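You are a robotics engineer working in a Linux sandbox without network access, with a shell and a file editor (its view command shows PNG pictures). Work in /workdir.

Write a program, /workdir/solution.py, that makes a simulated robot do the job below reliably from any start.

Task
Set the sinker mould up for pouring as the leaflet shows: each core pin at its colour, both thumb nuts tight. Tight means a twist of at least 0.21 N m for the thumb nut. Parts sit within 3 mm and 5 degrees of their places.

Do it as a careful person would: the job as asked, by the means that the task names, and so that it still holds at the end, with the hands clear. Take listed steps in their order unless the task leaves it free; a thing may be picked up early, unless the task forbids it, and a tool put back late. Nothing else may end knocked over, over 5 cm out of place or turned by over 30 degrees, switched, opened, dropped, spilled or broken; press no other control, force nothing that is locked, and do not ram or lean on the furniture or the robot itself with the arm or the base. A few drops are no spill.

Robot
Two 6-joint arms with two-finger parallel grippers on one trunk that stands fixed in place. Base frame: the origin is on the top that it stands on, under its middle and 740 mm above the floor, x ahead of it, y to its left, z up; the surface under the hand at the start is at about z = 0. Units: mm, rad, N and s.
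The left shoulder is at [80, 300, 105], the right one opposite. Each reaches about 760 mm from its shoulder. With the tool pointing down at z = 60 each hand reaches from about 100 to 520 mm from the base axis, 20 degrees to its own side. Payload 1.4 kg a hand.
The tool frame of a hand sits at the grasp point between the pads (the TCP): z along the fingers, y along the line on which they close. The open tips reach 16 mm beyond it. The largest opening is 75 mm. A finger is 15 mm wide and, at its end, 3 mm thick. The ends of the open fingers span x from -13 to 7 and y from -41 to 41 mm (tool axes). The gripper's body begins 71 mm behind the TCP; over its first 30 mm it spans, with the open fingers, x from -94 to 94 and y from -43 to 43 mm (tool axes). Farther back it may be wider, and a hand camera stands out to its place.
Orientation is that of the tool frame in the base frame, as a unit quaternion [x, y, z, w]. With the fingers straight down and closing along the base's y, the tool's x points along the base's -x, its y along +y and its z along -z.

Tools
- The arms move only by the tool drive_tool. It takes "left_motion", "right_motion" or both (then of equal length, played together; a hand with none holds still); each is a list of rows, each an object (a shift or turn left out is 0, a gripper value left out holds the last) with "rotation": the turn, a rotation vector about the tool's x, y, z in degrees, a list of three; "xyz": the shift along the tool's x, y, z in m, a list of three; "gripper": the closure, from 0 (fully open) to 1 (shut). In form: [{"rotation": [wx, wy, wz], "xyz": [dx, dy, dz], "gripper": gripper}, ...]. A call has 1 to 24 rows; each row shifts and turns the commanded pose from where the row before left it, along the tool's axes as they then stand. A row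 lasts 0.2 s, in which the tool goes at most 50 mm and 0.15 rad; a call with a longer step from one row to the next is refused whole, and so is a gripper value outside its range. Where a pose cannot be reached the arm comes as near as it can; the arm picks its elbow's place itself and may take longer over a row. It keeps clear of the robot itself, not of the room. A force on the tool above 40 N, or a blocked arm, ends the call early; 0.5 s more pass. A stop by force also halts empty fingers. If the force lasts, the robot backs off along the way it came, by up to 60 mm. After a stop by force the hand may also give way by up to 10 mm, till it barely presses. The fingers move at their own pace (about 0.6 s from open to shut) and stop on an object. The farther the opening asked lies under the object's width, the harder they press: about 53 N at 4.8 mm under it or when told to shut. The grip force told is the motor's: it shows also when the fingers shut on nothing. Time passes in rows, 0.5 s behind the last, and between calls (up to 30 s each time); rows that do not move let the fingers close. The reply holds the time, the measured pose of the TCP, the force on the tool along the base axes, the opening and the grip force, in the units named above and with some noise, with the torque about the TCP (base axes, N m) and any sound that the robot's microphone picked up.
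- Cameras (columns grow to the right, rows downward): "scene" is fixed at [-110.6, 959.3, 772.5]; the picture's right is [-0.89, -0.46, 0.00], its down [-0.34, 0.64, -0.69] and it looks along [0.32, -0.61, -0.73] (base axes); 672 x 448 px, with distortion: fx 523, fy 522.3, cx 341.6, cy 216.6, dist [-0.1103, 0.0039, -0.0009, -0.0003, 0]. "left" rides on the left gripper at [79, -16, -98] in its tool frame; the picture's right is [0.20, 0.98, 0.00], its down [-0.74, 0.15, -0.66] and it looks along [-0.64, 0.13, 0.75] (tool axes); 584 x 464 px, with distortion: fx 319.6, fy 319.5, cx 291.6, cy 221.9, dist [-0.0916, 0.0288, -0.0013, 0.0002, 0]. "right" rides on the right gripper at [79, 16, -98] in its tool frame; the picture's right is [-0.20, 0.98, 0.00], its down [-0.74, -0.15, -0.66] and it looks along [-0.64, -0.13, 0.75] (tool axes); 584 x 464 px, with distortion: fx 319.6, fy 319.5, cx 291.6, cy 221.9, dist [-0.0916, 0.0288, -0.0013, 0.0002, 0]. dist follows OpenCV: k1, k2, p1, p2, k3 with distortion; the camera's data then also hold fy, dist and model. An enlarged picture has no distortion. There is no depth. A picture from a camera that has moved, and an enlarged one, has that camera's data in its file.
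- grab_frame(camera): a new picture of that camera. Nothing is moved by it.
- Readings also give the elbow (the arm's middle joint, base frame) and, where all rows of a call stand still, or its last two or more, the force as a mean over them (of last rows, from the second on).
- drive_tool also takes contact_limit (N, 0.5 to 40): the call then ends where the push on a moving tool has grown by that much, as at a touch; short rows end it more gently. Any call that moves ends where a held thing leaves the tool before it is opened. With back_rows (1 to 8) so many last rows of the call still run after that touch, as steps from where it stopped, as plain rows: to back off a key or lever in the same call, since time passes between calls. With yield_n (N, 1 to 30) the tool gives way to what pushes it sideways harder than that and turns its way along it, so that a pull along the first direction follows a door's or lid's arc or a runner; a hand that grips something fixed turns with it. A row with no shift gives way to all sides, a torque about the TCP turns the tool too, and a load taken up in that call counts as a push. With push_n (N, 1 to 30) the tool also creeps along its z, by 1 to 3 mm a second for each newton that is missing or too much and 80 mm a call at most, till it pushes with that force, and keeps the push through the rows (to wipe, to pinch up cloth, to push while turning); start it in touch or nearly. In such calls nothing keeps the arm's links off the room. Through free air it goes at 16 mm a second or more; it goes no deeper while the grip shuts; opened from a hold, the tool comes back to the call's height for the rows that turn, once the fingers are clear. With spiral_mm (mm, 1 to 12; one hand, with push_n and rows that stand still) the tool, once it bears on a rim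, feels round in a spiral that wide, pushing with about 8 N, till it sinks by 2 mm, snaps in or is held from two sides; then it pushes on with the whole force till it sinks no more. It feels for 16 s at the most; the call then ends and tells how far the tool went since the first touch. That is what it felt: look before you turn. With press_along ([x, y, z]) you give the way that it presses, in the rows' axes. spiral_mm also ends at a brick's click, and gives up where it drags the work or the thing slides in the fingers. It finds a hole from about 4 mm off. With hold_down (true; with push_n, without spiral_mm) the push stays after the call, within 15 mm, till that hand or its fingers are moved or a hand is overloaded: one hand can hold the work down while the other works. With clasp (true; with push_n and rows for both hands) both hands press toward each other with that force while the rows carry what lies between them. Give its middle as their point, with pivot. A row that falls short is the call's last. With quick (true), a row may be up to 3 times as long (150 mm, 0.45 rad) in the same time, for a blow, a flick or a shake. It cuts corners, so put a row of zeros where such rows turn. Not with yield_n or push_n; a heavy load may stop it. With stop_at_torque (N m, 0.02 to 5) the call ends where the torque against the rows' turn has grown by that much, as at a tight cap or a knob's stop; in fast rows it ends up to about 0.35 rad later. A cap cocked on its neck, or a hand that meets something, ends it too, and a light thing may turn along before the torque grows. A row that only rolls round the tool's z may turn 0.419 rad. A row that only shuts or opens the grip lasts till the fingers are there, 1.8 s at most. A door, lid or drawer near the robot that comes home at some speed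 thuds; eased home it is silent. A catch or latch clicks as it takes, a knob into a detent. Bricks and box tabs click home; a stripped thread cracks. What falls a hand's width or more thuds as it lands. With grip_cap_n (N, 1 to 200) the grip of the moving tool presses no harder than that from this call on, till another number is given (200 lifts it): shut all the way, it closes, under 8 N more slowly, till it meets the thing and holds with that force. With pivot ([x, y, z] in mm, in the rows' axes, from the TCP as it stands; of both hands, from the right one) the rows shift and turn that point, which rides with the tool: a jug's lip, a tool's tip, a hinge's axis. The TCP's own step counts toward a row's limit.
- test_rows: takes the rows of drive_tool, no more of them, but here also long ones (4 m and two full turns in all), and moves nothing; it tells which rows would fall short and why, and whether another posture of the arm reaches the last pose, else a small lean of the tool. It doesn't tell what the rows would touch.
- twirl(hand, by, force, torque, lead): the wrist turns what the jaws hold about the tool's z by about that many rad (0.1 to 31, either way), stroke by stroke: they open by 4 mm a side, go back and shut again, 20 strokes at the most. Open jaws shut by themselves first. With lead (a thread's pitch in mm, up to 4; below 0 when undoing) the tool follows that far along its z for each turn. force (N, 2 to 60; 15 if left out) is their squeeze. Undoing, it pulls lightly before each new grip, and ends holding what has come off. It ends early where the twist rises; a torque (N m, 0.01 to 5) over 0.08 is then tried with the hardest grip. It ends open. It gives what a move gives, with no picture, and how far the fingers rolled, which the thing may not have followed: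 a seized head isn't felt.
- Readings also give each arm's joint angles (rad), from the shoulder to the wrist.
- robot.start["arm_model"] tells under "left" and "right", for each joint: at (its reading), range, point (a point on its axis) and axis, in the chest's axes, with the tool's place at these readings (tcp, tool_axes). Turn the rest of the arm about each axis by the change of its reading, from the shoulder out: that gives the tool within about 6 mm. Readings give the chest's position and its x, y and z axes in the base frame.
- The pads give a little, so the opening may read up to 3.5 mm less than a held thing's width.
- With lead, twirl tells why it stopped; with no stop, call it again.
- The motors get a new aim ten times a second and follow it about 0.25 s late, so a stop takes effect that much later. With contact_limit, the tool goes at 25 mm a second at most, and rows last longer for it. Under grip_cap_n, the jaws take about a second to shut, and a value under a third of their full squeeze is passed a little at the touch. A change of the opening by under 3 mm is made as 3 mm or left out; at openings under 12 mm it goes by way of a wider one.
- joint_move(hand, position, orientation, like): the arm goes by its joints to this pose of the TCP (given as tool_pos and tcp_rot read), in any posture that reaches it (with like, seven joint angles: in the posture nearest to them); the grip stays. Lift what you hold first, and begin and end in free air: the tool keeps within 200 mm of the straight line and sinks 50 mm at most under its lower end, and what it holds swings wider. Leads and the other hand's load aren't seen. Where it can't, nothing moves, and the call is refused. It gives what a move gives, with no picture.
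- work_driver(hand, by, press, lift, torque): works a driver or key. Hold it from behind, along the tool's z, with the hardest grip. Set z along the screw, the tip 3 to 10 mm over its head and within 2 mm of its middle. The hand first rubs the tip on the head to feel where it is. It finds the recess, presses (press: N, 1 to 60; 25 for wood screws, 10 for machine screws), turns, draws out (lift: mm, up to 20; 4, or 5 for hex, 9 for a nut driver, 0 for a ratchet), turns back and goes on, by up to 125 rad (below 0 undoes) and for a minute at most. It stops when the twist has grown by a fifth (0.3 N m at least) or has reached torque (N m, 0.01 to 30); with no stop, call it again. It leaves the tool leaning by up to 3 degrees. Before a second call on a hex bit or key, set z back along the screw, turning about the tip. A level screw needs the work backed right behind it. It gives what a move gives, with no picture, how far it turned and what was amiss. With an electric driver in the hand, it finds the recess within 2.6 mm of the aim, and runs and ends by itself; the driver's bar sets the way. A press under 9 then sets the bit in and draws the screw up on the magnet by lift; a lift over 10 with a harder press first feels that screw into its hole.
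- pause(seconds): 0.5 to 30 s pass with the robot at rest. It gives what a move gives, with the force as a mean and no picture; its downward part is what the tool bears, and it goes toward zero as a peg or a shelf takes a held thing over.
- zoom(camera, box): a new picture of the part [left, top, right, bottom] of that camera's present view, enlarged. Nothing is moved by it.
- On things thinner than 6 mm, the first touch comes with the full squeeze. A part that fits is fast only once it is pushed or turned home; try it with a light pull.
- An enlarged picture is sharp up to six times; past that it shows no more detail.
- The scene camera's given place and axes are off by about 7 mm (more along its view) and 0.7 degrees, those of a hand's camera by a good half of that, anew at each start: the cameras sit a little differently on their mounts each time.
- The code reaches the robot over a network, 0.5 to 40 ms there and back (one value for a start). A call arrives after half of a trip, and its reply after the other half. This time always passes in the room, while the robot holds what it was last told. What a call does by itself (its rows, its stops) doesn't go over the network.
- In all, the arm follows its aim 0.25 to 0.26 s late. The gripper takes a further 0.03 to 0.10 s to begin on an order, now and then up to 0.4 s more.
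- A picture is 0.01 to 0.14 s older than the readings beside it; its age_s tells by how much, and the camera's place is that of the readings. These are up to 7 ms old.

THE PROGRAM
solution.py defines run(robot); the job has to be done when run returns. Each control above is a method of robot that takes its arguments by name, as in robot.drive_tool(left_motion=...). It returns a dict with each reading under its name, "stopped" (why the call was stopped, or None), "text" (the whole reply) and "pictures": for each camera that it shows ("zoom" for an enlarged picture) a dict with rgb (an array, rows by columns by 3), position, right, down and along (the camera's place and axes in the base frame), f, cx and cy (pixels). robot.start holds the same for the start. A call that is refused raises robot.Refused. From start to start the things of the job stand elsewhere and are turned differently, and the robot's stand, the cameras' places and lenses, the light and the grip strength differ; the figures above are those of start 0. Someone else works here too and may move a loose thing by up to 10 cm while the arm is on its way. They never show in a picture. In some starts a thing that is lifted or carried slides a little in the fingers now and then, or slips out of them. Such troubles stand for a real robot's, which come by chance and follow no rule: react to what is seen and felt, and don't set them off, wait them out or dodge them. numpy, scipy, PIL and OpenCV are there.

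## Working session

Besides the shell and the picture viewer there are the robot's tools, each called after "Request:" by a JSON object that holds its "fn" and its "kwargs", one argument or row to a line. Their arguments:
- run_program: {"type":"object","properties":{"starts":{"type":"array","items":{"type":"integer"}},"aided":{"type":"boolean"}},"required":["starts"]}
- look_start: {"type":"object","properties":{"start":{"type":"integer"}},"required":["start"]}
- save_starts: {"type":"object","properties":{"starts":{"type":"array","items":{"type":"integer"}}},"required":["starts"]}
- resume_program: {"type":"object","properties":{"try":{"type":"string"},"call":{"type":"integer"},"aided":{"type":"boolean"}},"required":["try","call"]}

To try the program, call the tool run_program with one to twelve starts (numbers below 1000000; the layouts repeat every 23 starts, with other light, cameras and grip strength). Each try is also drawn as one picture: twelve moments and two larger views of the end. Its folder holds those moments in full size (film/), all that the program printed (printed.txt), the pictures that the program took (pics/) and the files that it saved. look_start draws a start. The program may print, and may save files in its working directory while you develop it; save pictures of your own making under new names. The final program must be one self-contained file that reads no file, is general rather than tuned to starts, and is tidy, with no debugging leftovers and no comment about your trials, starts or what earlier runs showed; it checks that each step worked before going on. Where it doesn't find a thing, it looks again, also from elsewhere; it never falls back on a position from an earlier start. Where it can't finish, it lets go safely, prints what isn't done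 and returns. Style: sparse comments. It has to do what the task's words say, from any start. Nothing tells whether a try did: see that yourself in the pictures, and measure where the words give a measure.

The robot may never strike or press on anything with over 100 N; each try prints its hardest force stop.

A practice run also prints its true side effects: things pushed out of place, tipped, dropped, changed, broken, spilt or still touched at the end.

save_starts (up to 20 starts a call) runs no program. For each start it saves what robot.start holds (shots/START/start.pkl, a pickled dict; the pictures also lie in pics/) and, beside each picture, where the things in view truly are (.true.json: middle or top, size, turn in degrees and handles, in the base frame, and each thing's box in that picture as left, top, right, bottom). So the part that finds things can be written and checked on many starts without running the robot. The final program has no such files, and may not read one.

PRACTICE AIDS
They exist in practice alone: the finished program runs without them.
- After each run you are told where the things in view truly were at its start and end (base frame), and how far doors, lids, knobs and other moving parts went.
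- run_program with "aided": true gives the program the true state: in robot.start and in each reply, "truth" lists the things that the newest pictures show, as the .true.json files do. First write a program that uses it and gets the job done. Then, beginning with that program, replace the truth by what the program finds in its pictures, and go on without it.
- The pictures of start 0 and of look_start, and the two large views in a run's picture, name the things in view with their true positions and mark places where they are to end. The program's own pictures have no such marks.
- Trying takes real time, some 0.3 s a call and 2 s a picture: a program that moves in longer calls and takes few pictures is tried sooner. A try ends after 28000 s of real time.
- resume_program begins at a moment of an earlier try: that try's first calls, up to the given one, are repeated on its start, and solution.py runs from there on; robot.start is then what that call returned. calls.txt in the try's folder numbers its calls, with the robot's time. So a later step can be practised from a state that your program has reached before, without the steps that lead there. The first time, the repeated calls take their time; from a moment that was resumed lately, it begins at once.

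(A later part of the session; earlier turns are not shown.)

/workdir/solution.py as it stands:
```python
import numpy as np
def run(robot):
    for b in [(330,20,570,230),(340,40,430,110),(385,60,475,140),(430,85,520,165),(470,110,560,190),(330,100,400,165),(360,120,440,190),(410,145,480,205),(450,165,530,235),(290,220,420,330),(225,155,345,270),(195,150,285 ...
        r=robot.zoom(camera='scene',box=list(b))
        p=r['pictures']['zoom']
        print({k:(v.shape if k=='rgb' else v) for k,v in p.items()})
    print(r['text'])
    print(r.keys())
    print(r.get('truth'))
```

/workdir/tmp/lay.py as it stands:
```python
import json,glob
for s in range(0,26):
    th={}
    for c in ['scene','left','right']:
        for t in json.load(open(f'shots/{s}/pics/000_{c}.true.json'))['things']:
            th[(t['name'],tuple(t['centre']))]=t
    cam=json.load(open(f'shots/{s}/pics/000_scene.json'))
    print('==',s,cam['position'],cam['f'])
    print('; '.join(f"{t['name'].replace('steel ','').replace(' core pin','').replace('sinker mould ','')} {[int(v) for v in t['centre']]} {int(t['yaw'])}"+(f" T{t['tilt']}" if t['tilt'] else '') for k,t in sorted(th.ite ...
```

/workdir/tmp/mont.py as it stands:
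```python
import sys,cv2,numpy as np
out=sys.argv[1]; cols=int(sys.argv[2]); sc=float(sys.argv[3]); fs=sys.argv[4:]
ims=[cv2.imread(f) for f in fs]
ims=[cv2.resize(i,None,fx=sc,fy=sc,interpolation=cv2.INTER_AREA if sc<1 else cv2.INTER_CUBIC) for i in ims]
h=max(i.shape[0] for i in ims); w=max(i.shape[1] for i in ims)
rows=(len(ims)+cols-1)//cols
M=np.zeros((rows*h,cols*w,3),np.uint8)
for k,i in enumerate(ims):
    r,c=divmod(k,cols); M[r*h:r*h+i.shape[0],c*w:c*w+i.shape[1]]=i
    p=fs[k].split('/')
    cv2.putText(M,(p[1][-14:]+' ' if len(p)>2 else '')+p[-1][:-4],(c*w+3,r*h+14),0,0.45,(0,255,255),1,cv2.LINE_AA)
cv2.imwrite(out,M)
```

View /workdir/tmp/m.png

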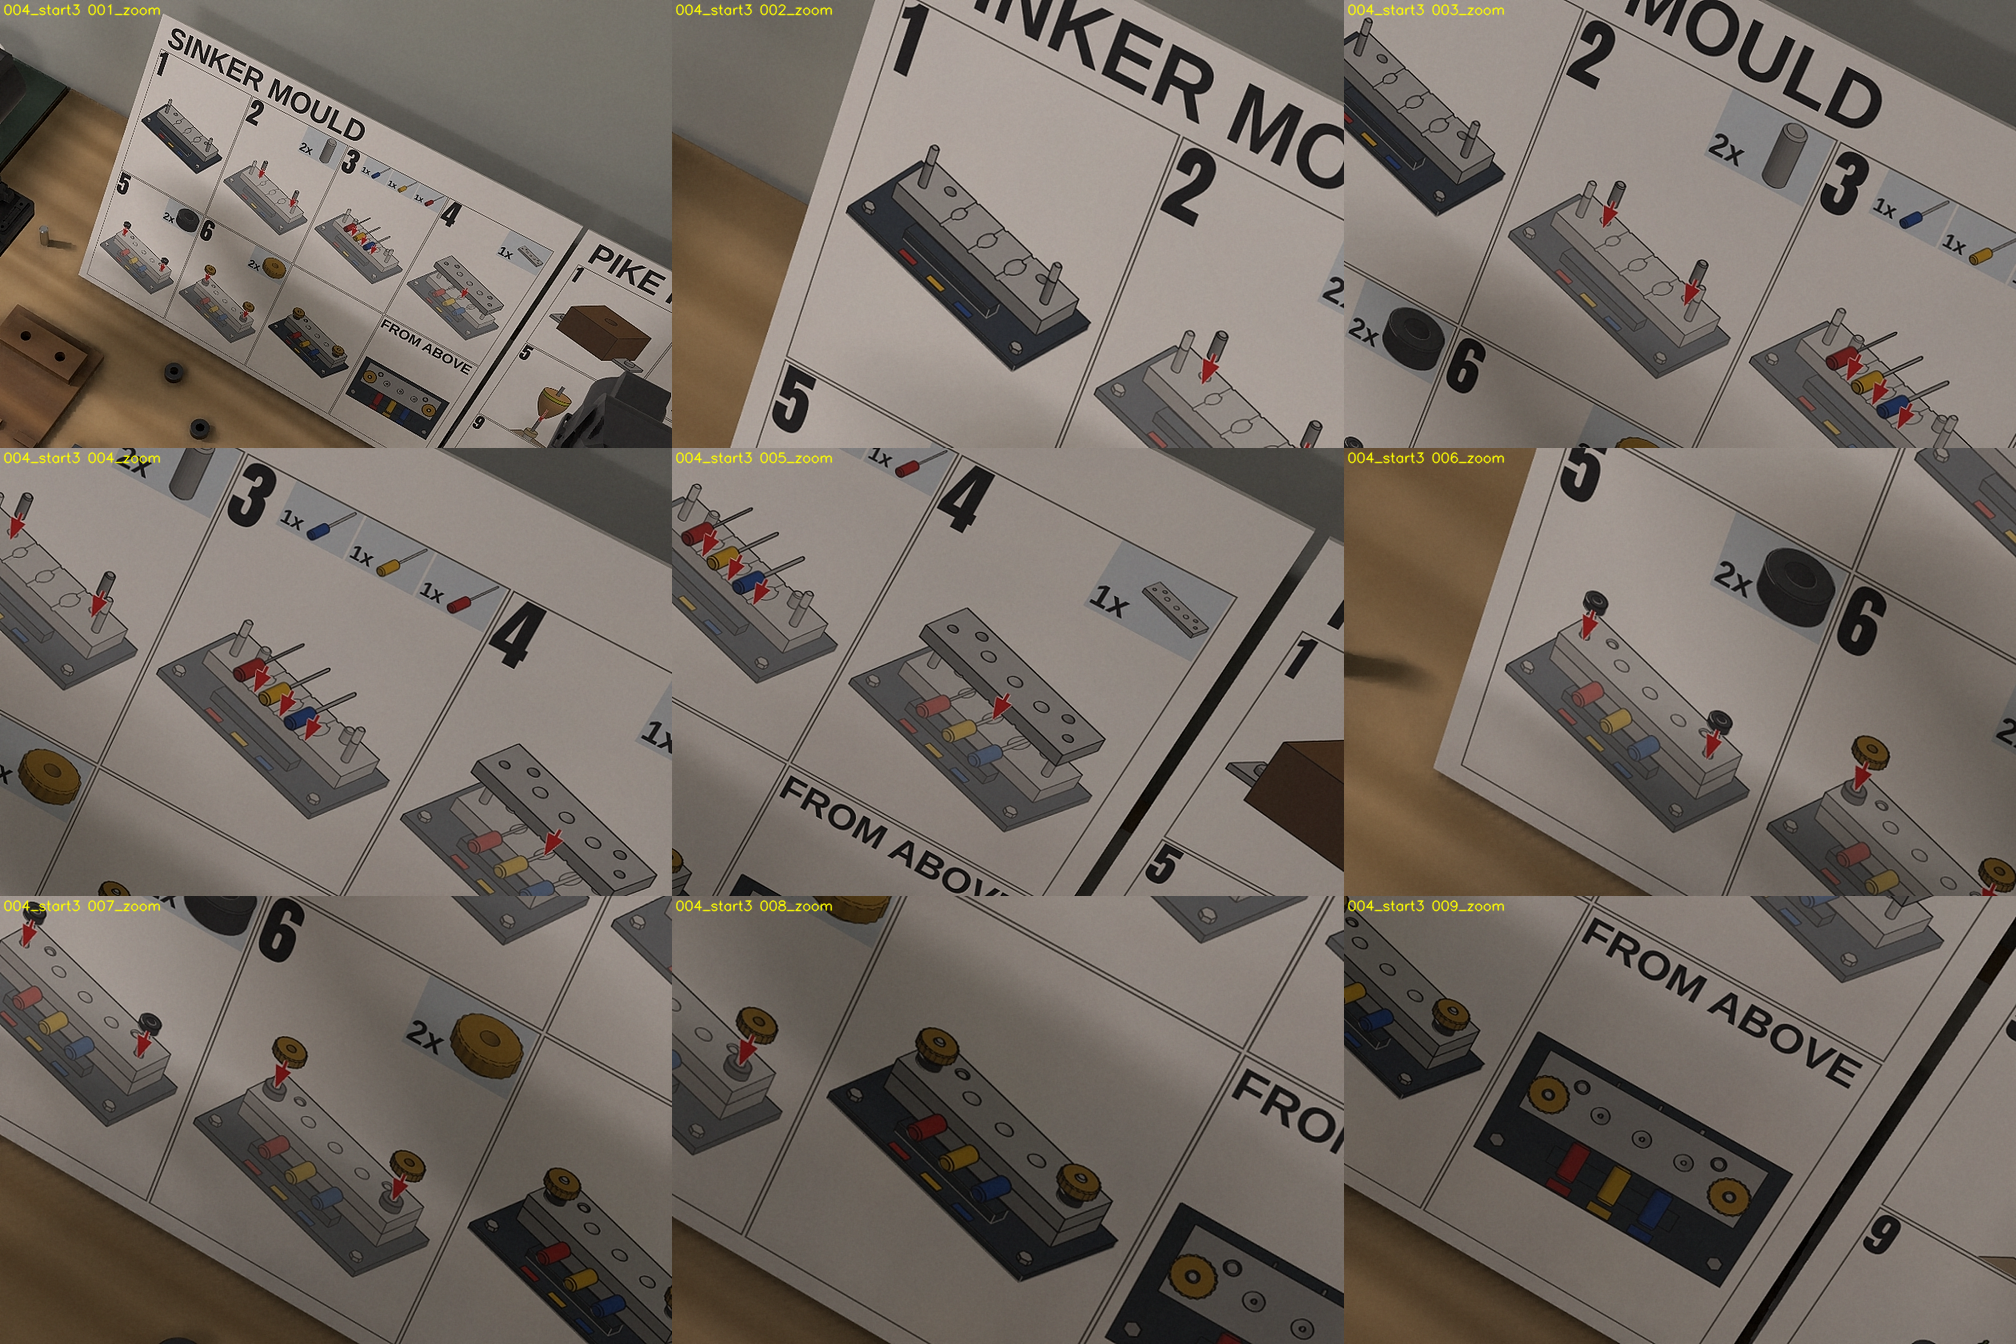

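View /workdir/tmp/m2.png

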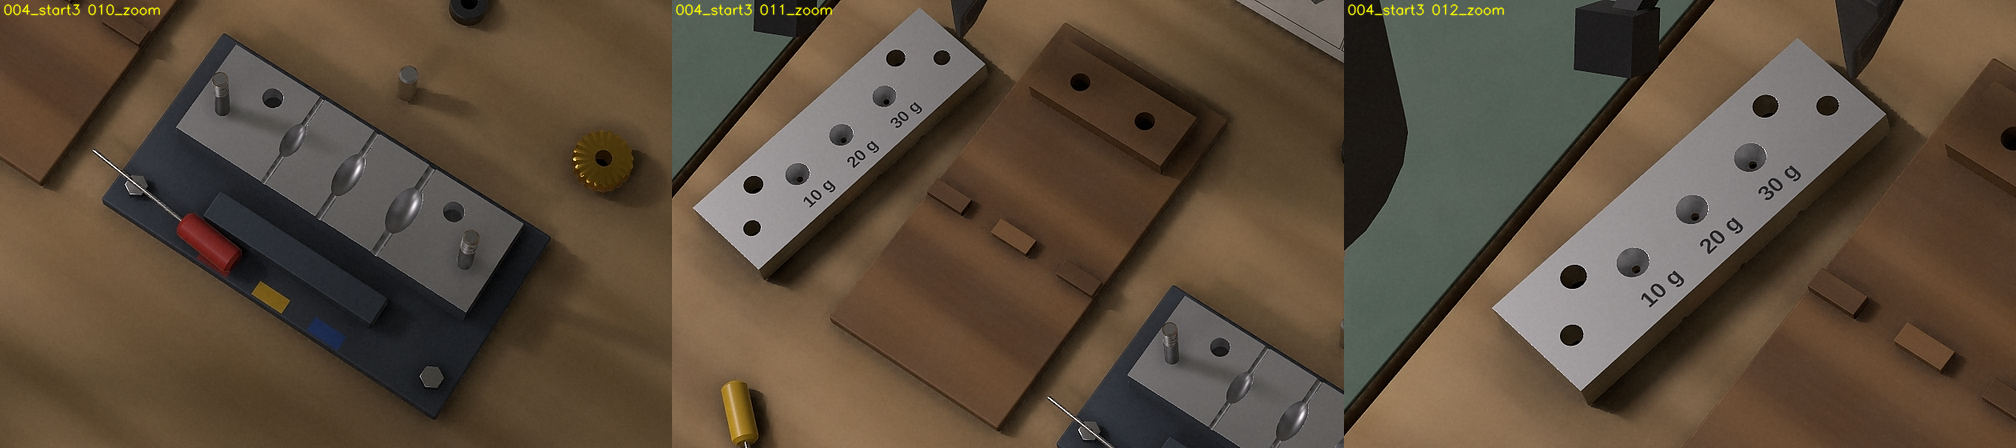

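```bash
cd /workdir; mkdir -p src
cat > src/kin.py <<'E'
import numpy as np
from scipy.spatial.transform import Rotation

def rot(v):
    return Rotation.from_rotvec(v).as_matrix()
def rotvec(R):
    return Rotation.from_matrix(R).as_rotvec()
def rx(a):
    c, s = np.cos(a), np.sin(a)
    return np.array([[1, 0, 0], [0, c, -s], [0, s, c]])
def ry(a):
    c, s = np.cos(a), np.sin(a)
    return np.array([[c, 0, s], [0, 1, 0], [-s, 0, c]])
def rz(a):
    c, s = np.cos(a), np.sin(a)
    return np.array([[c, -s, 0], [s, c, 0], [0, 0, 1]])
def pose(R=None, p=(0, 0, 0)):
    T = np.eye(4)
    if R is not None:
        T[:3, :3] = R
    T[:3, 3] = p
    return T
def inv(T):
    return pose(T[:3, :3].T, -T[:3, :3].T @ T[:3, 3])
def wrap(a):
    return (a + np.pi) % (2 * np.pi) - np.pi
SIDE={'left':1,'right':-1}
LO=np.array([-2.583,-1.535,0.035,-1.535,0.035,-2.059]); HI=np.array([3.019,2.059,3.054,1.535,3.106,2.059])
def frames(hand,q):
    s=SIDE[hand]
    T=[pose(rz(-s*q[0]),(60,300*s,105))]
    T.append(T[-1]@pose(ry(q[1]),(20,0,0)))
    T.append(T[-1]@pose(ry(q[2]),(0,0,264)))
    T.append(T[-1]@pose(ry(q[3]),(-60,0,245)))
    T.append(T[-1]@pose(rx(-s*(q[4]-np.pi/2)),(0,0,74.1)))
    T.append(T[-1]@pose(rz(-s*q[5]),(0,0,0)))
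    T.append(T[-1]@pose(None,(44,0,166.2)))
    return T
def fk(hand,q): return frames(hand,q)[-1]
def ik(hand,T):
    s=SIDE[hand]; R=T[:3,:3]
    w=T[:3,3]-R@[44,0,166.2]-[60,300*s,105]
    az=np.arctan2(w[1],w[0])
    Rl=rz(-az)@R; z=Rl[:,2]
    side=-np.arcsin(np.clip(z[1],-1,1)); pitch=np.arctan2(z[0],z[2])%(2*np.pi)
    M=rx(-side)@ry(-pitch)@Rl
    roll=np.arctan2(M[1,0],M[0,0])
    r=np.hypot(w[0],w[1])-20-74.1*np.sin(pitch); h=w[2]-74.1*np.cos(pitch)
    a,b=264,np.hypot(60,245)
    c=(r*r+h*h-a*a-b*b)/(2*a*b)
    if abs(c)>1: return None
    e=np.arccos(c)
    q1=np.arctan2(r,h)-np.arctan2(b*np.sin(e),a+b*np.cos(e))
    q2=e+np.arctan2(60,245)
    q=np.array([-s*az,q1,q2,pitch-q1-q2,np.pi/2-s*side,-s*roll])
    return q if np.all(q>LO)&np.all(q<HI) else None
DOWN=np.diag([-1.,1,-1])
def read_pose(r,hand):
    return pose(Rotation.from_quat(r[hand+'_tcp_rot']).as_matrix(),r[hand+'_tool_pos'])
def read_q(r,hand):
    return np.delete(np.array(r[hand+'_joint angles']),2)
E
cat > tmp/t.py <<'E'
import sys; sys.path.insert(0,'src')
from kin import *
import pickle
np.set_printoptions(precision=4,suppress=True,linewidth=150)
for s in range(4):
    r=pickle.load(open(f'shots/{s}/start.pkl','rb'))
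    for h in SIDE:
        m=r['arm_model'][h]; q=np.delete(m['at'],2)
        T=fk(h,q); print(T[:3,3]-m['tcp']-[0,0,105],rotvec(T[:3,:3].T@np.array(m['tool_axes']).T), np.abs(ik(h,T)-q).max().round(6), T[:3,3]-r[h+'_tool_pos'])
        p=r['pictures'][h]; C=pose(np.array([p['right'],p['down'],p['along']]).T,p['position'])
        X=inv(T)@C; print('   ',X[:3,3],rotvec(X[:3,:3]),p['f'],p['cx'],p['cy'],p['dist'])
E
python3 tmp/t.py
cat src/kin.py > solution.py; cat >> solution.py <<'E'
import pickle,time
np.set_printoptions(precision=3,suppress=True,linewidth=150)
def run(robot):
    log=[]
    def call(name,**k):
        t=time.time()
        try: r=getattr(robot,name)(**k)
        except robot.Refused as e:
            print('refused',e); return None
        log.append((name,k,{a:b for a,b in r.items() if a!='pictures'}))
        print(name,round(time.time()-t,2),list(r['pictures']),r.get('clock'),r.get('left_tool_pos'),r.get('left_joint angles'),r.get('left_wrist_force'))
        return r
    r=call('drive_tool',left_motion=[{'xyz':[0,0,0]}]); print(r['text'])
    for i in range(3): r=call('drive_tool',left_motion=[{'xyz':[0,0,0]}])
    for i in range(8): r=call('drive_tool',left_motion=[{'xyz':[0,0.001,0]}])
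    for i in range(12): r=call('drive_tool',left_motion=[{'xyz':[0,-0.001,0]}])
    r=call('pause',seconds=3); print(r['text'])
    T=pose(rz(-0.5)@DOWN,(330,50,120))
    r=call('joint_move',hand='left',position=list(T[:3,3]),orientation=list(Rotation.from_matrix(T[:3,:3]).as_quat())); print(r['text'],ik('left',T))
    for i in range(3): r=call('drive_tool',left_motion=[{'xyz':[0,0,0]}])
    r=call('grab_frame',camera='left'); print(r['text'],r.keys())
    r=call('test_rows',left_motion=[{'xyz':[0.1,0,0]}]*4); print(r['text'],r.keys())
    r=call('drive_tool',left_motion=[{'gripper':1}]);print(r['text'])
    r=call('grab_frame',camera='left')
    r=call('zoom',camera='left',box=[230,170,350,270])
    pickle.dump(log,open('log.pkl','wb'))
E
```

```text
[-0.03   -0.0437 -0.0083] [-0.      0.0001 -0.0001] 0.0 [-0.13    0.0563  0.0917]
    [ 77.7603 -17.982  -99.3918] [-0.6009 -0.4874  1.3033] 319.6 291.6 221.9 [-0.0916  0.0288 -0.0013  0.0002  0.    ]
[ 0.0032 -0.0069  0.0242] [0.0001 0.0001 0.    ] 0.0 [-0.0968 -0.0069 -0.0758]
    [ 78.2137  17.336  -96.9875] [-0.516  -0.632   1.6895] 319.6 291.6 221.9 [-0.0916  0.0288 -0.0013  0.0002  0.    ]
[-0.0269  0.0352 -0.09  ] [-0.      0.0001  0.0001] 0.0 [ 0.0731 -0.1648 -0.29  ]
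    [ 78.8043 -17.9201 -98.8078] [-0.5983 -0.4876  1.3058] 319.6 291.6 221.9 [-0.0916  0.0288 -0.0013  0.0002  0.    ]
[-0.0154 -0.0353 -0.0727] [-0.0001  0.     -0.0001] 0.0 [-0.0154  0.0647  0.0273]
    [ 77.8658  16.9068 -97.1315] [-0.5135 -0.6323  1.6917] 319.6 291.6 221.9 [-0.0916  0.0288 -0.0013  0.0002  0.    ]
[ 0.0341 -0.017  -0.003 ] [-0.0001  0.0001  0.0001] 0.0 [-0.0659  0.083  -0.103 ]
    [ 79.83   -15.4676 -98.897 ] [-0.5987 -0.4882  1.3024] 319.6 291.6 221.9 [-0.0916  0.0288 -0.0013  0.0002  0.    ]
[-0.0245 -0.0203 -0.0094] [ 0.      0.0001 -0.0001] 0.0 [-0.0245 -0.0203 -0.1094]
    [ 78.5463  15.3103 -97.1726] [-0.5142 -0.6327  1.6886] 319.6 291.6 221.9 [-0.0916  0.0288 -0.0013  0.0002  0.    ]
[ 0.0114  0.0381 -0.0025] [-0.      0.0001  0.    ] 0.0 [-0.0886 -0.1619  0.1975]
    [ 79.9617 -17.7903 -99.3574] [-0.5994 -0.487   1.3038] 319.6 291.6 221.9 [-0.0916  0.0288 -0.0013  0.0002  0.    ]
[-0.0596 -0.026  -0.1076] [-0.     -0.0001 -0.    ] 0.0 [-0.1596 -0.026  -0.1076]
    [ 77.4895  16.512  -97.0665] [-0.5149 -0.6319  1.6901] 319.6 291.6 221.9 [-0.0916  0.0288 -0.0013  0.0002  0.    ]
```

Request:
{"fn": "run_program", "kwargs": {
  "starts": [3]
}}

```text
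start 3: the program ran to its end; ended at 26 s after 34 calls; force stops 0; side effects: none; picture: runs/005_start3/film.png
truly, at the start (base frame, mm): steel dowel middle [551.0, 277.0, 14.0], turned 30.0 degrees; steel dowel middle [394.0, 14.0, 14.0], turned -106.0 degrees; red core pin middle [270.0, 80.0, 15.0], turned -5.0 degrees; yellow core pin middle [159.0, 236.0, 6.0], turned 140.0 degrees; blue core pin middle [106.0, 0.0, 6.0], turned 178.0 degrees; mould top middle [335.0, 312.0, 8.0], turned -9.0 degrees; steel spacer middle [452.0, 12.0, 5.0], turned -78.0 degrees; steel spacer middle [492.0, 69.0, 5.0], turned -160.0 degrees; thumb nut middle [414.0, -91.0, 8.0], turned -145.0 degrees; thumb nut middle [410.0, -214.0, 8.0], turned -32.0 degrees; lime antenna middle [432.0, -290.0, 38.0], turned -90.0 degrees; balsa belly middle [352.0, -290.0, 34.0], turned -90.0 degrees; peg board middle [354.0, -290.0, 17.0], turned -90.0 degrees; float stem middle [272.0, -290.0, 86.0], turned -90.0 degrees; white collar middle [417.0, -375.0, 5.0], turned -90.0 degrees; pin board middle [357.0, 197.0, 10.0], turned -90.0 degrees
truly, at the end (base frame, mm): steel dowel middle [551.0, 277.0, 14.0], turned 30.0 degrees; steel dowel middle [394.0, 14.0, 14.0], turned -106.0 degrees; red core pin middle [270.0, 80.0, 15.0], turned -5.0 degrees; yellow core pin middle [159.0, 236.0, 6.0], turned 140.0 degrees; blue core pin middle [106.0, 0.0, 6.0], turned 178.0 degrees; mould top middle [335.0, 312.0, 8.0], turned -9.0 degrees; steel spacer middle [492.0, 69.0, 5.0], turned -160.0 degrees; thumb nut middle [414.0, -91.0, 8.0], turned -145.0 degrees; thumb nut middle [410.0, -214.0, 8.0], turned -32.0 degrees; lime antenna middle [432.0, -290.0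, 38.0], turned -90.0 degrees; balsa belly middle [352.0, -290.0, 34.0], turned -90.0 degrees; peg board middle [354.0, -290.0, 17.0], turned -90.0 degrees; white collar middle [417.0, -375.0, 5.0], turned -90.0 degrees; float stem middle [272.0, -290.0, 86.0], turned -90.0 degrees; orange crown middle [427.0, -445.0, 15.0], turned -90.0 degrees; pin board middle [357.0, 197.0, 10.0], turned -90.0 degrees
: [330.9, 48.8, 119.6]
left_tcp_rot: [0.25, 0.968, -0.005, 0.006]
left_wrist_force: [0.5, -0.8, -0.1]
left_ft_torque: [-0.02, -0.03, -0.01]
left_gripper_width: 75.0
left_gripper_force: 0.1
left_joint angles: [0.721, 0.552, 0.0, 1.138, 1.438, 1.567, 0.215]
left_elbow: [178.9, 194.9, 330.0]
right_tool_pos: [397.8, -297.0, 121.7]
right_tcp_rot: [0.0, 1.0, 0.003, -0.011]
right_wrist_force: [1.2, -0.4, 0.4]
right_ft_torque: [-0.02, -0.01, -0.05]
right_gripper_width: 75.0
right_gripper_force: 0.0
right_joint angles: [0.005, 0.452, 0.0, 1.286, 1.424, 1.566, 0.007]
right_elbow: [194.9, -299.0, 343.1]
chest position: [0.1, -0.1, 105.1]
chest axes: [[1.0, -0.0001, 0.0], [0.0001, 1.0, 0.0], [0.0, 0.0, 1.0]] [0.721 0.561 1.123 1.457 1.571 0.221]
drive_tool 0.53 [] 22.6 [329.7, 48.8, 119.6] [0.723, 0.552, 0.0, 1.138, 1.442, 1.566, 0.215] [-2.0, 0.8, -0.8]
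drive_tool 0.48 [] 23.4 [329.7, 48.8, 119.6] [0.723, 0.552, 0.0, 1.138, 1.442, 1.566, 0.215] [-1.7, 1.8, -0.2]
drive_tool 0.48 [] 24.1 [329.7, 48.8, 119.6] [0.723, 0.552, 0.0, 1.138, 1.442, 1.566, 0.215] [-2.3, 1.1, -0.5]
grab_frame 0.44 ['left'] None None None None
taken dict_keys(['stopped', 'text', 'taken', 'pictures'])
test_rows 0.09 [] None None None None
left hand would fall short: row 4 (row 4: the arm would meet the robot's body; short by 98.0 mm and 0.0 rad; no clear posture reaches the last pose from here) dict_keys(['stopped', 'text', 'left hand would fall short', 'pictures'])
drive_tool 1.05 [] 25.6 [329.4, 49.2, 120.9] [0.724, 0.559, 0.0, 1.124, 1.456, 1.571, 0.22] [1.3, -0.5, 0.8]
clock: 25.6
left_tool_pos: [329.4, 49.2, 120.9]
left_tcp_rot: [0.249, 0.969, 0.0, 0.002]
left_wrist_force: [1.3, -0.5, 0.8]
left_mean force: [-1.36, 1.0, -0.91]
left_ft_torque: [-0.03, 0.03, -0.02]
left_gripper_width: 0.0
left_gripper_force: 42.2
left_joint angles: [0.724, 0.559, 0.0, 1.124, 1.456, 1.571, 0.22]
left_elbow: [180.2, 194.0, 329.0]
right_tool_pos: [397.9, -296.7, 121.6]
right_tcp_rot: [0.0, 1.0, 0.003, -0.011]
right_wrist_force: [0.6, -0.2, -0.7]
right_mean force: [-0.27, -0.19, -0.33]
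right_ft_torque: [0.01, -0.02, 0.0]
right_gripper_width: 75.0
right_gripper_force: 0.1
right_joint angles: [0.007, 0.452, 0.0, 1.286, 1.424, 1.566, 0.007]
right_elbow: [194.9, -299.0, 343.1]
left joints allow a turn about the tool's z of: [2.269, -1.92]
chest position: [0.1, -0.1, 105.1]
chest axes: [[1.0, 0.0, 0.0], [0.0, 1.0, 0.0], [0.0, 0.0, 1.0]]
grab_frame 0.43 ['left'] None None None None
zoom 0.31 ['zoom'] None None None None
```

```bash
cd /workdir; d=$(ls -d runs/* | tail -1); ls $d $d/pics; cat $d/printed.txt | head -120
```

```text
runs/005_start3:
calls.txt
film
film.png
log.pkl
pics
printed.txt
solution.py

runs/005_start3/pics:
000_left.json
000_left.png
000_right.json
000_right.png
000_scene.json
000_scene.png
034_left.json
034_left.png
037_left.json
037_left.png
038_zoom.json
038_zoom.png
drive_tool 0.52 [] 0.8 [396.1, 296.7, 116.7] [0.007, 0.44, 0.0, 1.323, 1.398, 1.567, 0.007] [1.0, -0.2, -0.2]
clock: 0.8
left_tool_pos: [396.1, 296.7, 116.7]
left_tcp_rot: [0.0, 1.0, -0.002, -0.009]
left_wrist_force: [1.0, -0.2, -0.2]
left_mean force: [0.02, 0.21, -0.12]
left_ft_torque: [0.0, -0.02, 0.0]
left_gripper_width: 75.0
left_gripper_force: 0.1
left_joint angles: [0.007, 0.44, 0.0, 1.323, 1.398, 1.567, 0.007]
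left_elbow: [191.9, 298.9, 343.9]
right_tool_pos: [397.8, -296.6, 121.6]
right_tcp_rot: [0.0, 1.0, 0.003, -0.011]
right_wrist_force: [0.0, 0.5, -0.4]
right_mean force: [0.08, 0.25, 0.19]
right_ft_torque: [-0.01, -0.03, 0.01]
right_gripper_width: 75.0
right_gripper_force: 0.1
right_joint angles: [0.007, 0.452, 0.0, 1.286, 1.424, 1.566, 0.007]
right_elbow: [194.9, -299.0, 343.1]
left joints allow a turn about the tool's z of: [2.094, -2.094]
chest position: [0.1, -0.1, 105.1]
chest axes: [[1.0, 0.0, 0.0], [0.0, 1.0, 0.0], [0.0, 0.0, 1.0]]
drive_tool 0.72 [] 1.5 [396.1, 296.7, 116.7] [0.007, 0.44, 0.0, 1.323, 1.398, 1.567, 0.007] [0.4, 0.3, 0.5]
drive_tool 0.49 [] 2.2 [396.1, 296.7, 116.7] [0.007, 0.44, 0.0, 1.323, 1.398, 1.567, 0.007] [-0.2, -0.2, -0.5]
drive_tool 0.5 [] 2.9 [396.1, 296.7, 116.7] [0.007, 0.44, 0.0, 1.323, 1.398, 1.567, 0.007] [0.7, 0.5, 0.2]
drive_tool 0.49 [] 3.6 [396.1, 297.4, 116.7] [0.005, 0.44, 0.0, 1.323, 1.398, 1.567, 0.005] [-0.2, -0.4, -0.9]
drive_tool 0.51 [] 4.3 [396.1, 297.5, 116.8] [0.005, 0.44, 0.0, 1.323, 1.398, 1.567, 0.005] [0.2, 0.0, -1.1]
drive_tool 0.53 [] 5.1 [396.1, 297.8, 116.8] [0.003, 0.44, 0.0, 1.323, 1.398, 1.567, 0.005] [-0.7, -0.8, -0.1]
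drive_tool 0.67 [] 5.8 [396.1, 299.4, 116.9] [0.0, 0.44, 0.0, 1.321, 1.398, 1.567, 0.0] [-4.9, -0.3, -2.7]
drive_tool 0.5 [] 6.5 [395.9, 300.0, 116.8] [-0.002, 0.44, 0.0, 1.321, 1.398, 1.567, -0.002] [-3.7, 0.2, -1.6]
drive_tool 0.72 [] 7.2 [396.0, 301.2, 116.8] [-0.005, 0.44, 0.0, 1.323, 1.398, 1.567, -0.005] [1.2, -0.7, 0.1]
drive_tool 0.57 [] 7.9 [396.0, 301.6, 116.8] [-0.005, 0.44, 0.0, 1.323, 1.398, 1.567, -0.007] [-0.1, -0.9, 0.1]
drive_tool 0.53 [] 8.6 [396.1, 303.5, 116.9] [-0.01, 0.44, 0.0, 1.321, 1.398, 1.567, -0.01] [-4.6, -0.1, -1.8]
drive_tool 0.5 [] 9.3 [396.1, 303.0, 117.1] [-0.01, 0.44, 0.0, 1.323, 1.398, 1.567, -0.01] [0.1, -0.1, 0.1]
drive_tool 0.53 [] 10.1 [396.2, 302.7, 117.0] [-0.009, 0.44, 0.0, 1.323, 1.398, 1.567, -0.01] [1.2, 0.1, -0.1]
drive_tool 0.76 [] 10.8 [396.2, 302.2, 117.0] [-0.007, 0.44, 0.0, 1.321, 1.398, 1.567, -0.009] [-1.1, 0.0, -0.5]
drive_tool 0.51 [] 11.5 [396.1, 301.7, 116.8] [-0.005, 0.44, 0.0, 1.321, 1.398, 1.567, -0.007] [-1.6, 0.0, -1.2]
drive_tool 0.5 [] 12.2 [396.1, 301.2, 116.9] [-0.003, 0.44, 0.0, 1.321, 1.398, 1.567, -0.005] [-1.7, 0.2, -0.8]
drive_tool 0.45 [] 12.9 [396.1, 300.0, 117.0] [-0.002, 0.44, 0.0, 1.321, 1.398, 1.567, -0.002] [-0.3, 0.8, -1.0]
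drive_tool 0.47 [] 13.7 [396.0, 298.8, 117.1] [0.002, 0.44, 0.0, 1.321, 1.398, 1.567, 0.0] [0.0, 0.3, -1.0]
drive_tool 0.5 [] 14.4 [396.0, 297.7, 117.0] [0.003, 0.44, 0.0, 1.321, 1.398, 1.567, 0.003] [-2.8, 0.4, -1.3]
drive_tool 0.46 [] 15.1 [396.1, 297.0, 117.0] [0.007, 0.44, 0.0, 1.321, 1.398, 1.567, 0.005] [2.3, 1.6, 0.9]
drive_tool 0.67 [] 15.8 [396.1, 295.9, 117.1] [0.009, 0.44, 0.0, 1.323, 1.398, 1.567, 0.009] [-0.1, -0.2, 1.0]
drive_tool 0.45 [] 16.5 [396.2, 294.7, 117.2] [0.012, 0.438, 0.0, 1.323, 1.398, 1.567, 0.012] [3.6, -0.6, 1.7]
drive_tool 0.51 [] 17.2 [395.9, 293.3, 117.1] [0.016, 0.44, 0.0, 1.321, 1.398, 1.567, 0.016] [-0.7, -0.7, -0.4]
pause 2.24 [] 20.7 [395.9, 293.3, 117.2] [0.016, 0.44, 0.0, 1.321, 1.398, 1.567, 0.016] [-0.3, -0.2, 0.4]
clock: 20.7
left_tool_pos: [395.9, 293.3, 117.2]
left_tcp_rot: [0.0, 1.0, -0.002, -0.009]
left_wrist_force: [-0.3, -0.2, 0.4]
left_mean force: [-0.73, 0.27, -0.35]
left_ft_torque: [-0.03, -0.01, 0.0]
left_gripper_width: 75.0
left_gripper_force: 0.0
left_joint angles: [0.016, 0.44, 0.0, 1.321, 1.398, 1.567, 0.016]
left_elbow: [192.1, 298.1, 343.9]
right_tool_pos: [397.9, -296.7, 121.6]
right_tcp_rot: [0.0, 1.0, 0.003, -0.011]
right_wrist_force: [0.1, 0.1, 0.1]
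right_mean force: [-0.04, 0.09, -0.06]
right_ft_torque: [-0.02, -0.01, -0.01]
right_gripper_width: 75.0
right_gripper_force: 0.0
right_joint angles: [0.007, 0.452, 0.0, 1.286, 1.424, 1.566, 0.007]
right_elbow: [194.9, -299.0, 343.1]
chest position: [0.1, -0.1, 105.1]
chest axes: [[1.0, 0.0, 0.0], [0.0, 1.0, 0.0], [0.0, 0.0, 1.0]]
joint_move 1.13 [] 21.9 [330.9, 48.8, 119.6] [0.721, 0.552, 0.0, 1.138, 1.438, 1.567, 0.215] [0.5, -0.8, -0.1]
clock: 21.9
left_tool_pos: [330.9, 48.8, 119.6]
left_tcp_rot: [0.25, 0.968, -0.005, 0.006]
left_wrist_force: [0.5, -0.8, -0.1]
left_ft_torque: [-0.02, -0.03, -0.01]
left_gripper_width: 75.0
left_gripper_force: 0.1
left_joint angles: [0.721, 0.552, 0.0, 1.138, 1.438, 1.567, 0.215]
left_elbow: [178.9, 194.9, 330.0]
right_tool_pos: [397.8, -297.0, 121.7]
right_tcp_rot: [0.0, 1.0, 0.003, -0.011]
right_wrist_force: [1.2, -0.4, 0.4]
right_ft_torque: [-0.02, -0.01, -0.05]
right_gripper_width: 75.0
right_gripper_force: 0.0
right_joint angles: [0.005, 0.452, 0.0, 1.286, 1.424, 1.566, 0.007]
right_elbow: [194.9, -299.0, 343.1]
chest position: [0.1, -0.1, 105.1]
chest axes: [[1.0, -0.0001, 0.0], [0.0001, 1.0, 0.0], [0.0, 0.0, 1.0]] [0.721 0.561 1.123 1.457 1.571 0.221]
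drive_tool 0.53 [] 22.6 [329.7, 48.8, 119.6] [0.723, 0.552, 0.0, 1.138, 1.442, 1.566, 0.215] [-2.0, 0.8, -0.8]
drive_tool 0.48 [] 23.4 [329.7, 48.8, 119.6] [0.723, 0.552, 0.0, 1.138, 1.442, 1.566, 0.215] [-1.7, 1.8, -0.2]
drive_tool 0.48 [] 24.1 [329.7, 48.8, 119.6] [0.723, 0.552, 0.0, 1.138, 1.442, 1.566, 0.215] [-2.3, 1.1, -0.5]
grab_frame 0.44 ['left'] None None None None
taken dict_keys(['stopped', 'text', 'taken', 'pictures'])
test_rows 0.09 [] None None None None
left hand would fall short: row 4 (row 4: the arm would meet the robot's body; short by 98.0 mm and 0.0 rad; no clear posture reaches the last pose from here) dict_keys(['stopped', 'text', 'left hand would fall short', 'pictures'])
drive_tool 1.05 [] 25.6 [329.4, 49.2, 120.9] [0.724, 0.559, 0.0, 1.124, 1.456, 1.571, 0.22] [1.3, -0.5, 0.8]
clock: 25.6
left_tool_pos: [329.4, 49.2, 120.9]
left_tcp_rot: [0.249, 0.969, 0.0, 0.002]
left_wrist_force: [1.3, -0.5, 0.8]
left_mean force: [-1.36, 1.0, -0.91]
left_ft_torque: [-0.03, 0.03, -0.02]
left_gripper_width: 0.0
left_gripper_force: 42.2
left_joint angles: [0.724, 0.559, 0.0, 1.124, 1.456, 1.571, 0.22]
left_elbow: [180.2, 194.0, 329.0]
right_tool_pos: [397.9, -296.7, 121.6]
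right_tcp_rot: [0.0, 1.0, 0.003, -0.011]
right_wrist_force: [0.6, -0.2, -0.7]
right_mean force: [-0.27, -0.19, -0.33]
right_ft_torque: [0.01, -0.02, 0.0]
right_gripper_width: 75.0
right_gripper_force: 0.1
right_joint angles: [0.007, 0.452, 0.0, 1.286, 1.424, 1.566, 0.007]
right_elbow: [194.9, -299.0, 343.1]
left joints allow a turn about the tool's z of: [2.269, -1.92]
chest position: [0.1, -0.1, 105.1]
chest axes: [[1.0, 0.0, 0.0], [0.0, 1.0, 0.0], [0.0, 0.0, 1.0]]
grab_frame 0.43 ['left'] None None None None
zoom 0.31 ['zoom'] None None None None
```

```bash
cd /workdir; d=runs/005_start3/pics; python3 tmp/mont.py tmp/m.png 3 1.1 $d/034_left.png $d/037_left.png $d/038_zoom.png; cat $d/037_left.json $d/038_zoom.json
```

```text
{"position": [251.3, 71.6, 219.8], "right": [0.2941, 0.9558, -0.0011], "down": [0.7197, -0.2207, 0.6582], "along": [0.6289, -0.1943, -0.7528], "f": 319.6, "cx": 291.6, "cy": 221.9, "fy": 319.5, "dist": [-0.0916, 0.0288, -0.0013, 0.0002, 0], "model": "radial", "age_s": 0.098}{"position": [251.3, 71.6, 219.8], "right": [0.2941, 0.9558, -0.0011], "down": [0.7197, -0.2207, 0.6582], "along": [0.6289, -0.1943, -0.7528], "f": 1466.9, "cx": 299.4, "cy": 239.5, "age_s": 0.074}
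```

View /workdir/tmp/m.png

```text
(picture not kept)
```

```bash
cd /workdir; ls . src tmp runs
cat > tmp/t.py <<'E'
import sys; sys.path.insert(0,'src')
from kin import *
import pickle,json
np.set_printoptions(precision=4,suppress=True,linewidth=150)
log=pickle.load(open('runs/005_start3/log.pkl','rb'))
for n,r in (('034',log[-6][2]),('037',log[-3][2])):
    p=json.load(open(f'runs/005_start3/pics/{n}_left.json')); C=pose(np.array([p['right'],p['down'],p['along']]).T,p['position'])
    X=inv(read_pose(r,'left'))@C; print(X[:3,3],rotvec(X[:3,:3]))
E
python3 tmp/t.py; python3 tmp/mont.py tmp/m.png 4 0.75 shots/{8,9,10,12,13,14,15,16,17,19,21,22}/pics/000_scene.png
```

```text
.:
pics
runs
shots
solution.py
src
start0
tmp

runs:
002_start1
004_start3
005_start3

src:
kin.py

tmp:
lay.py
m.png
m2.png
mont.py
t.py
[ 79.0275 -17.9233 -99.1103] [-0.5997 -0.4887  1.3047]
[ 78.8402 -17.9283 -99.2239] [-0.5971 -0.4876  1.3034]
```

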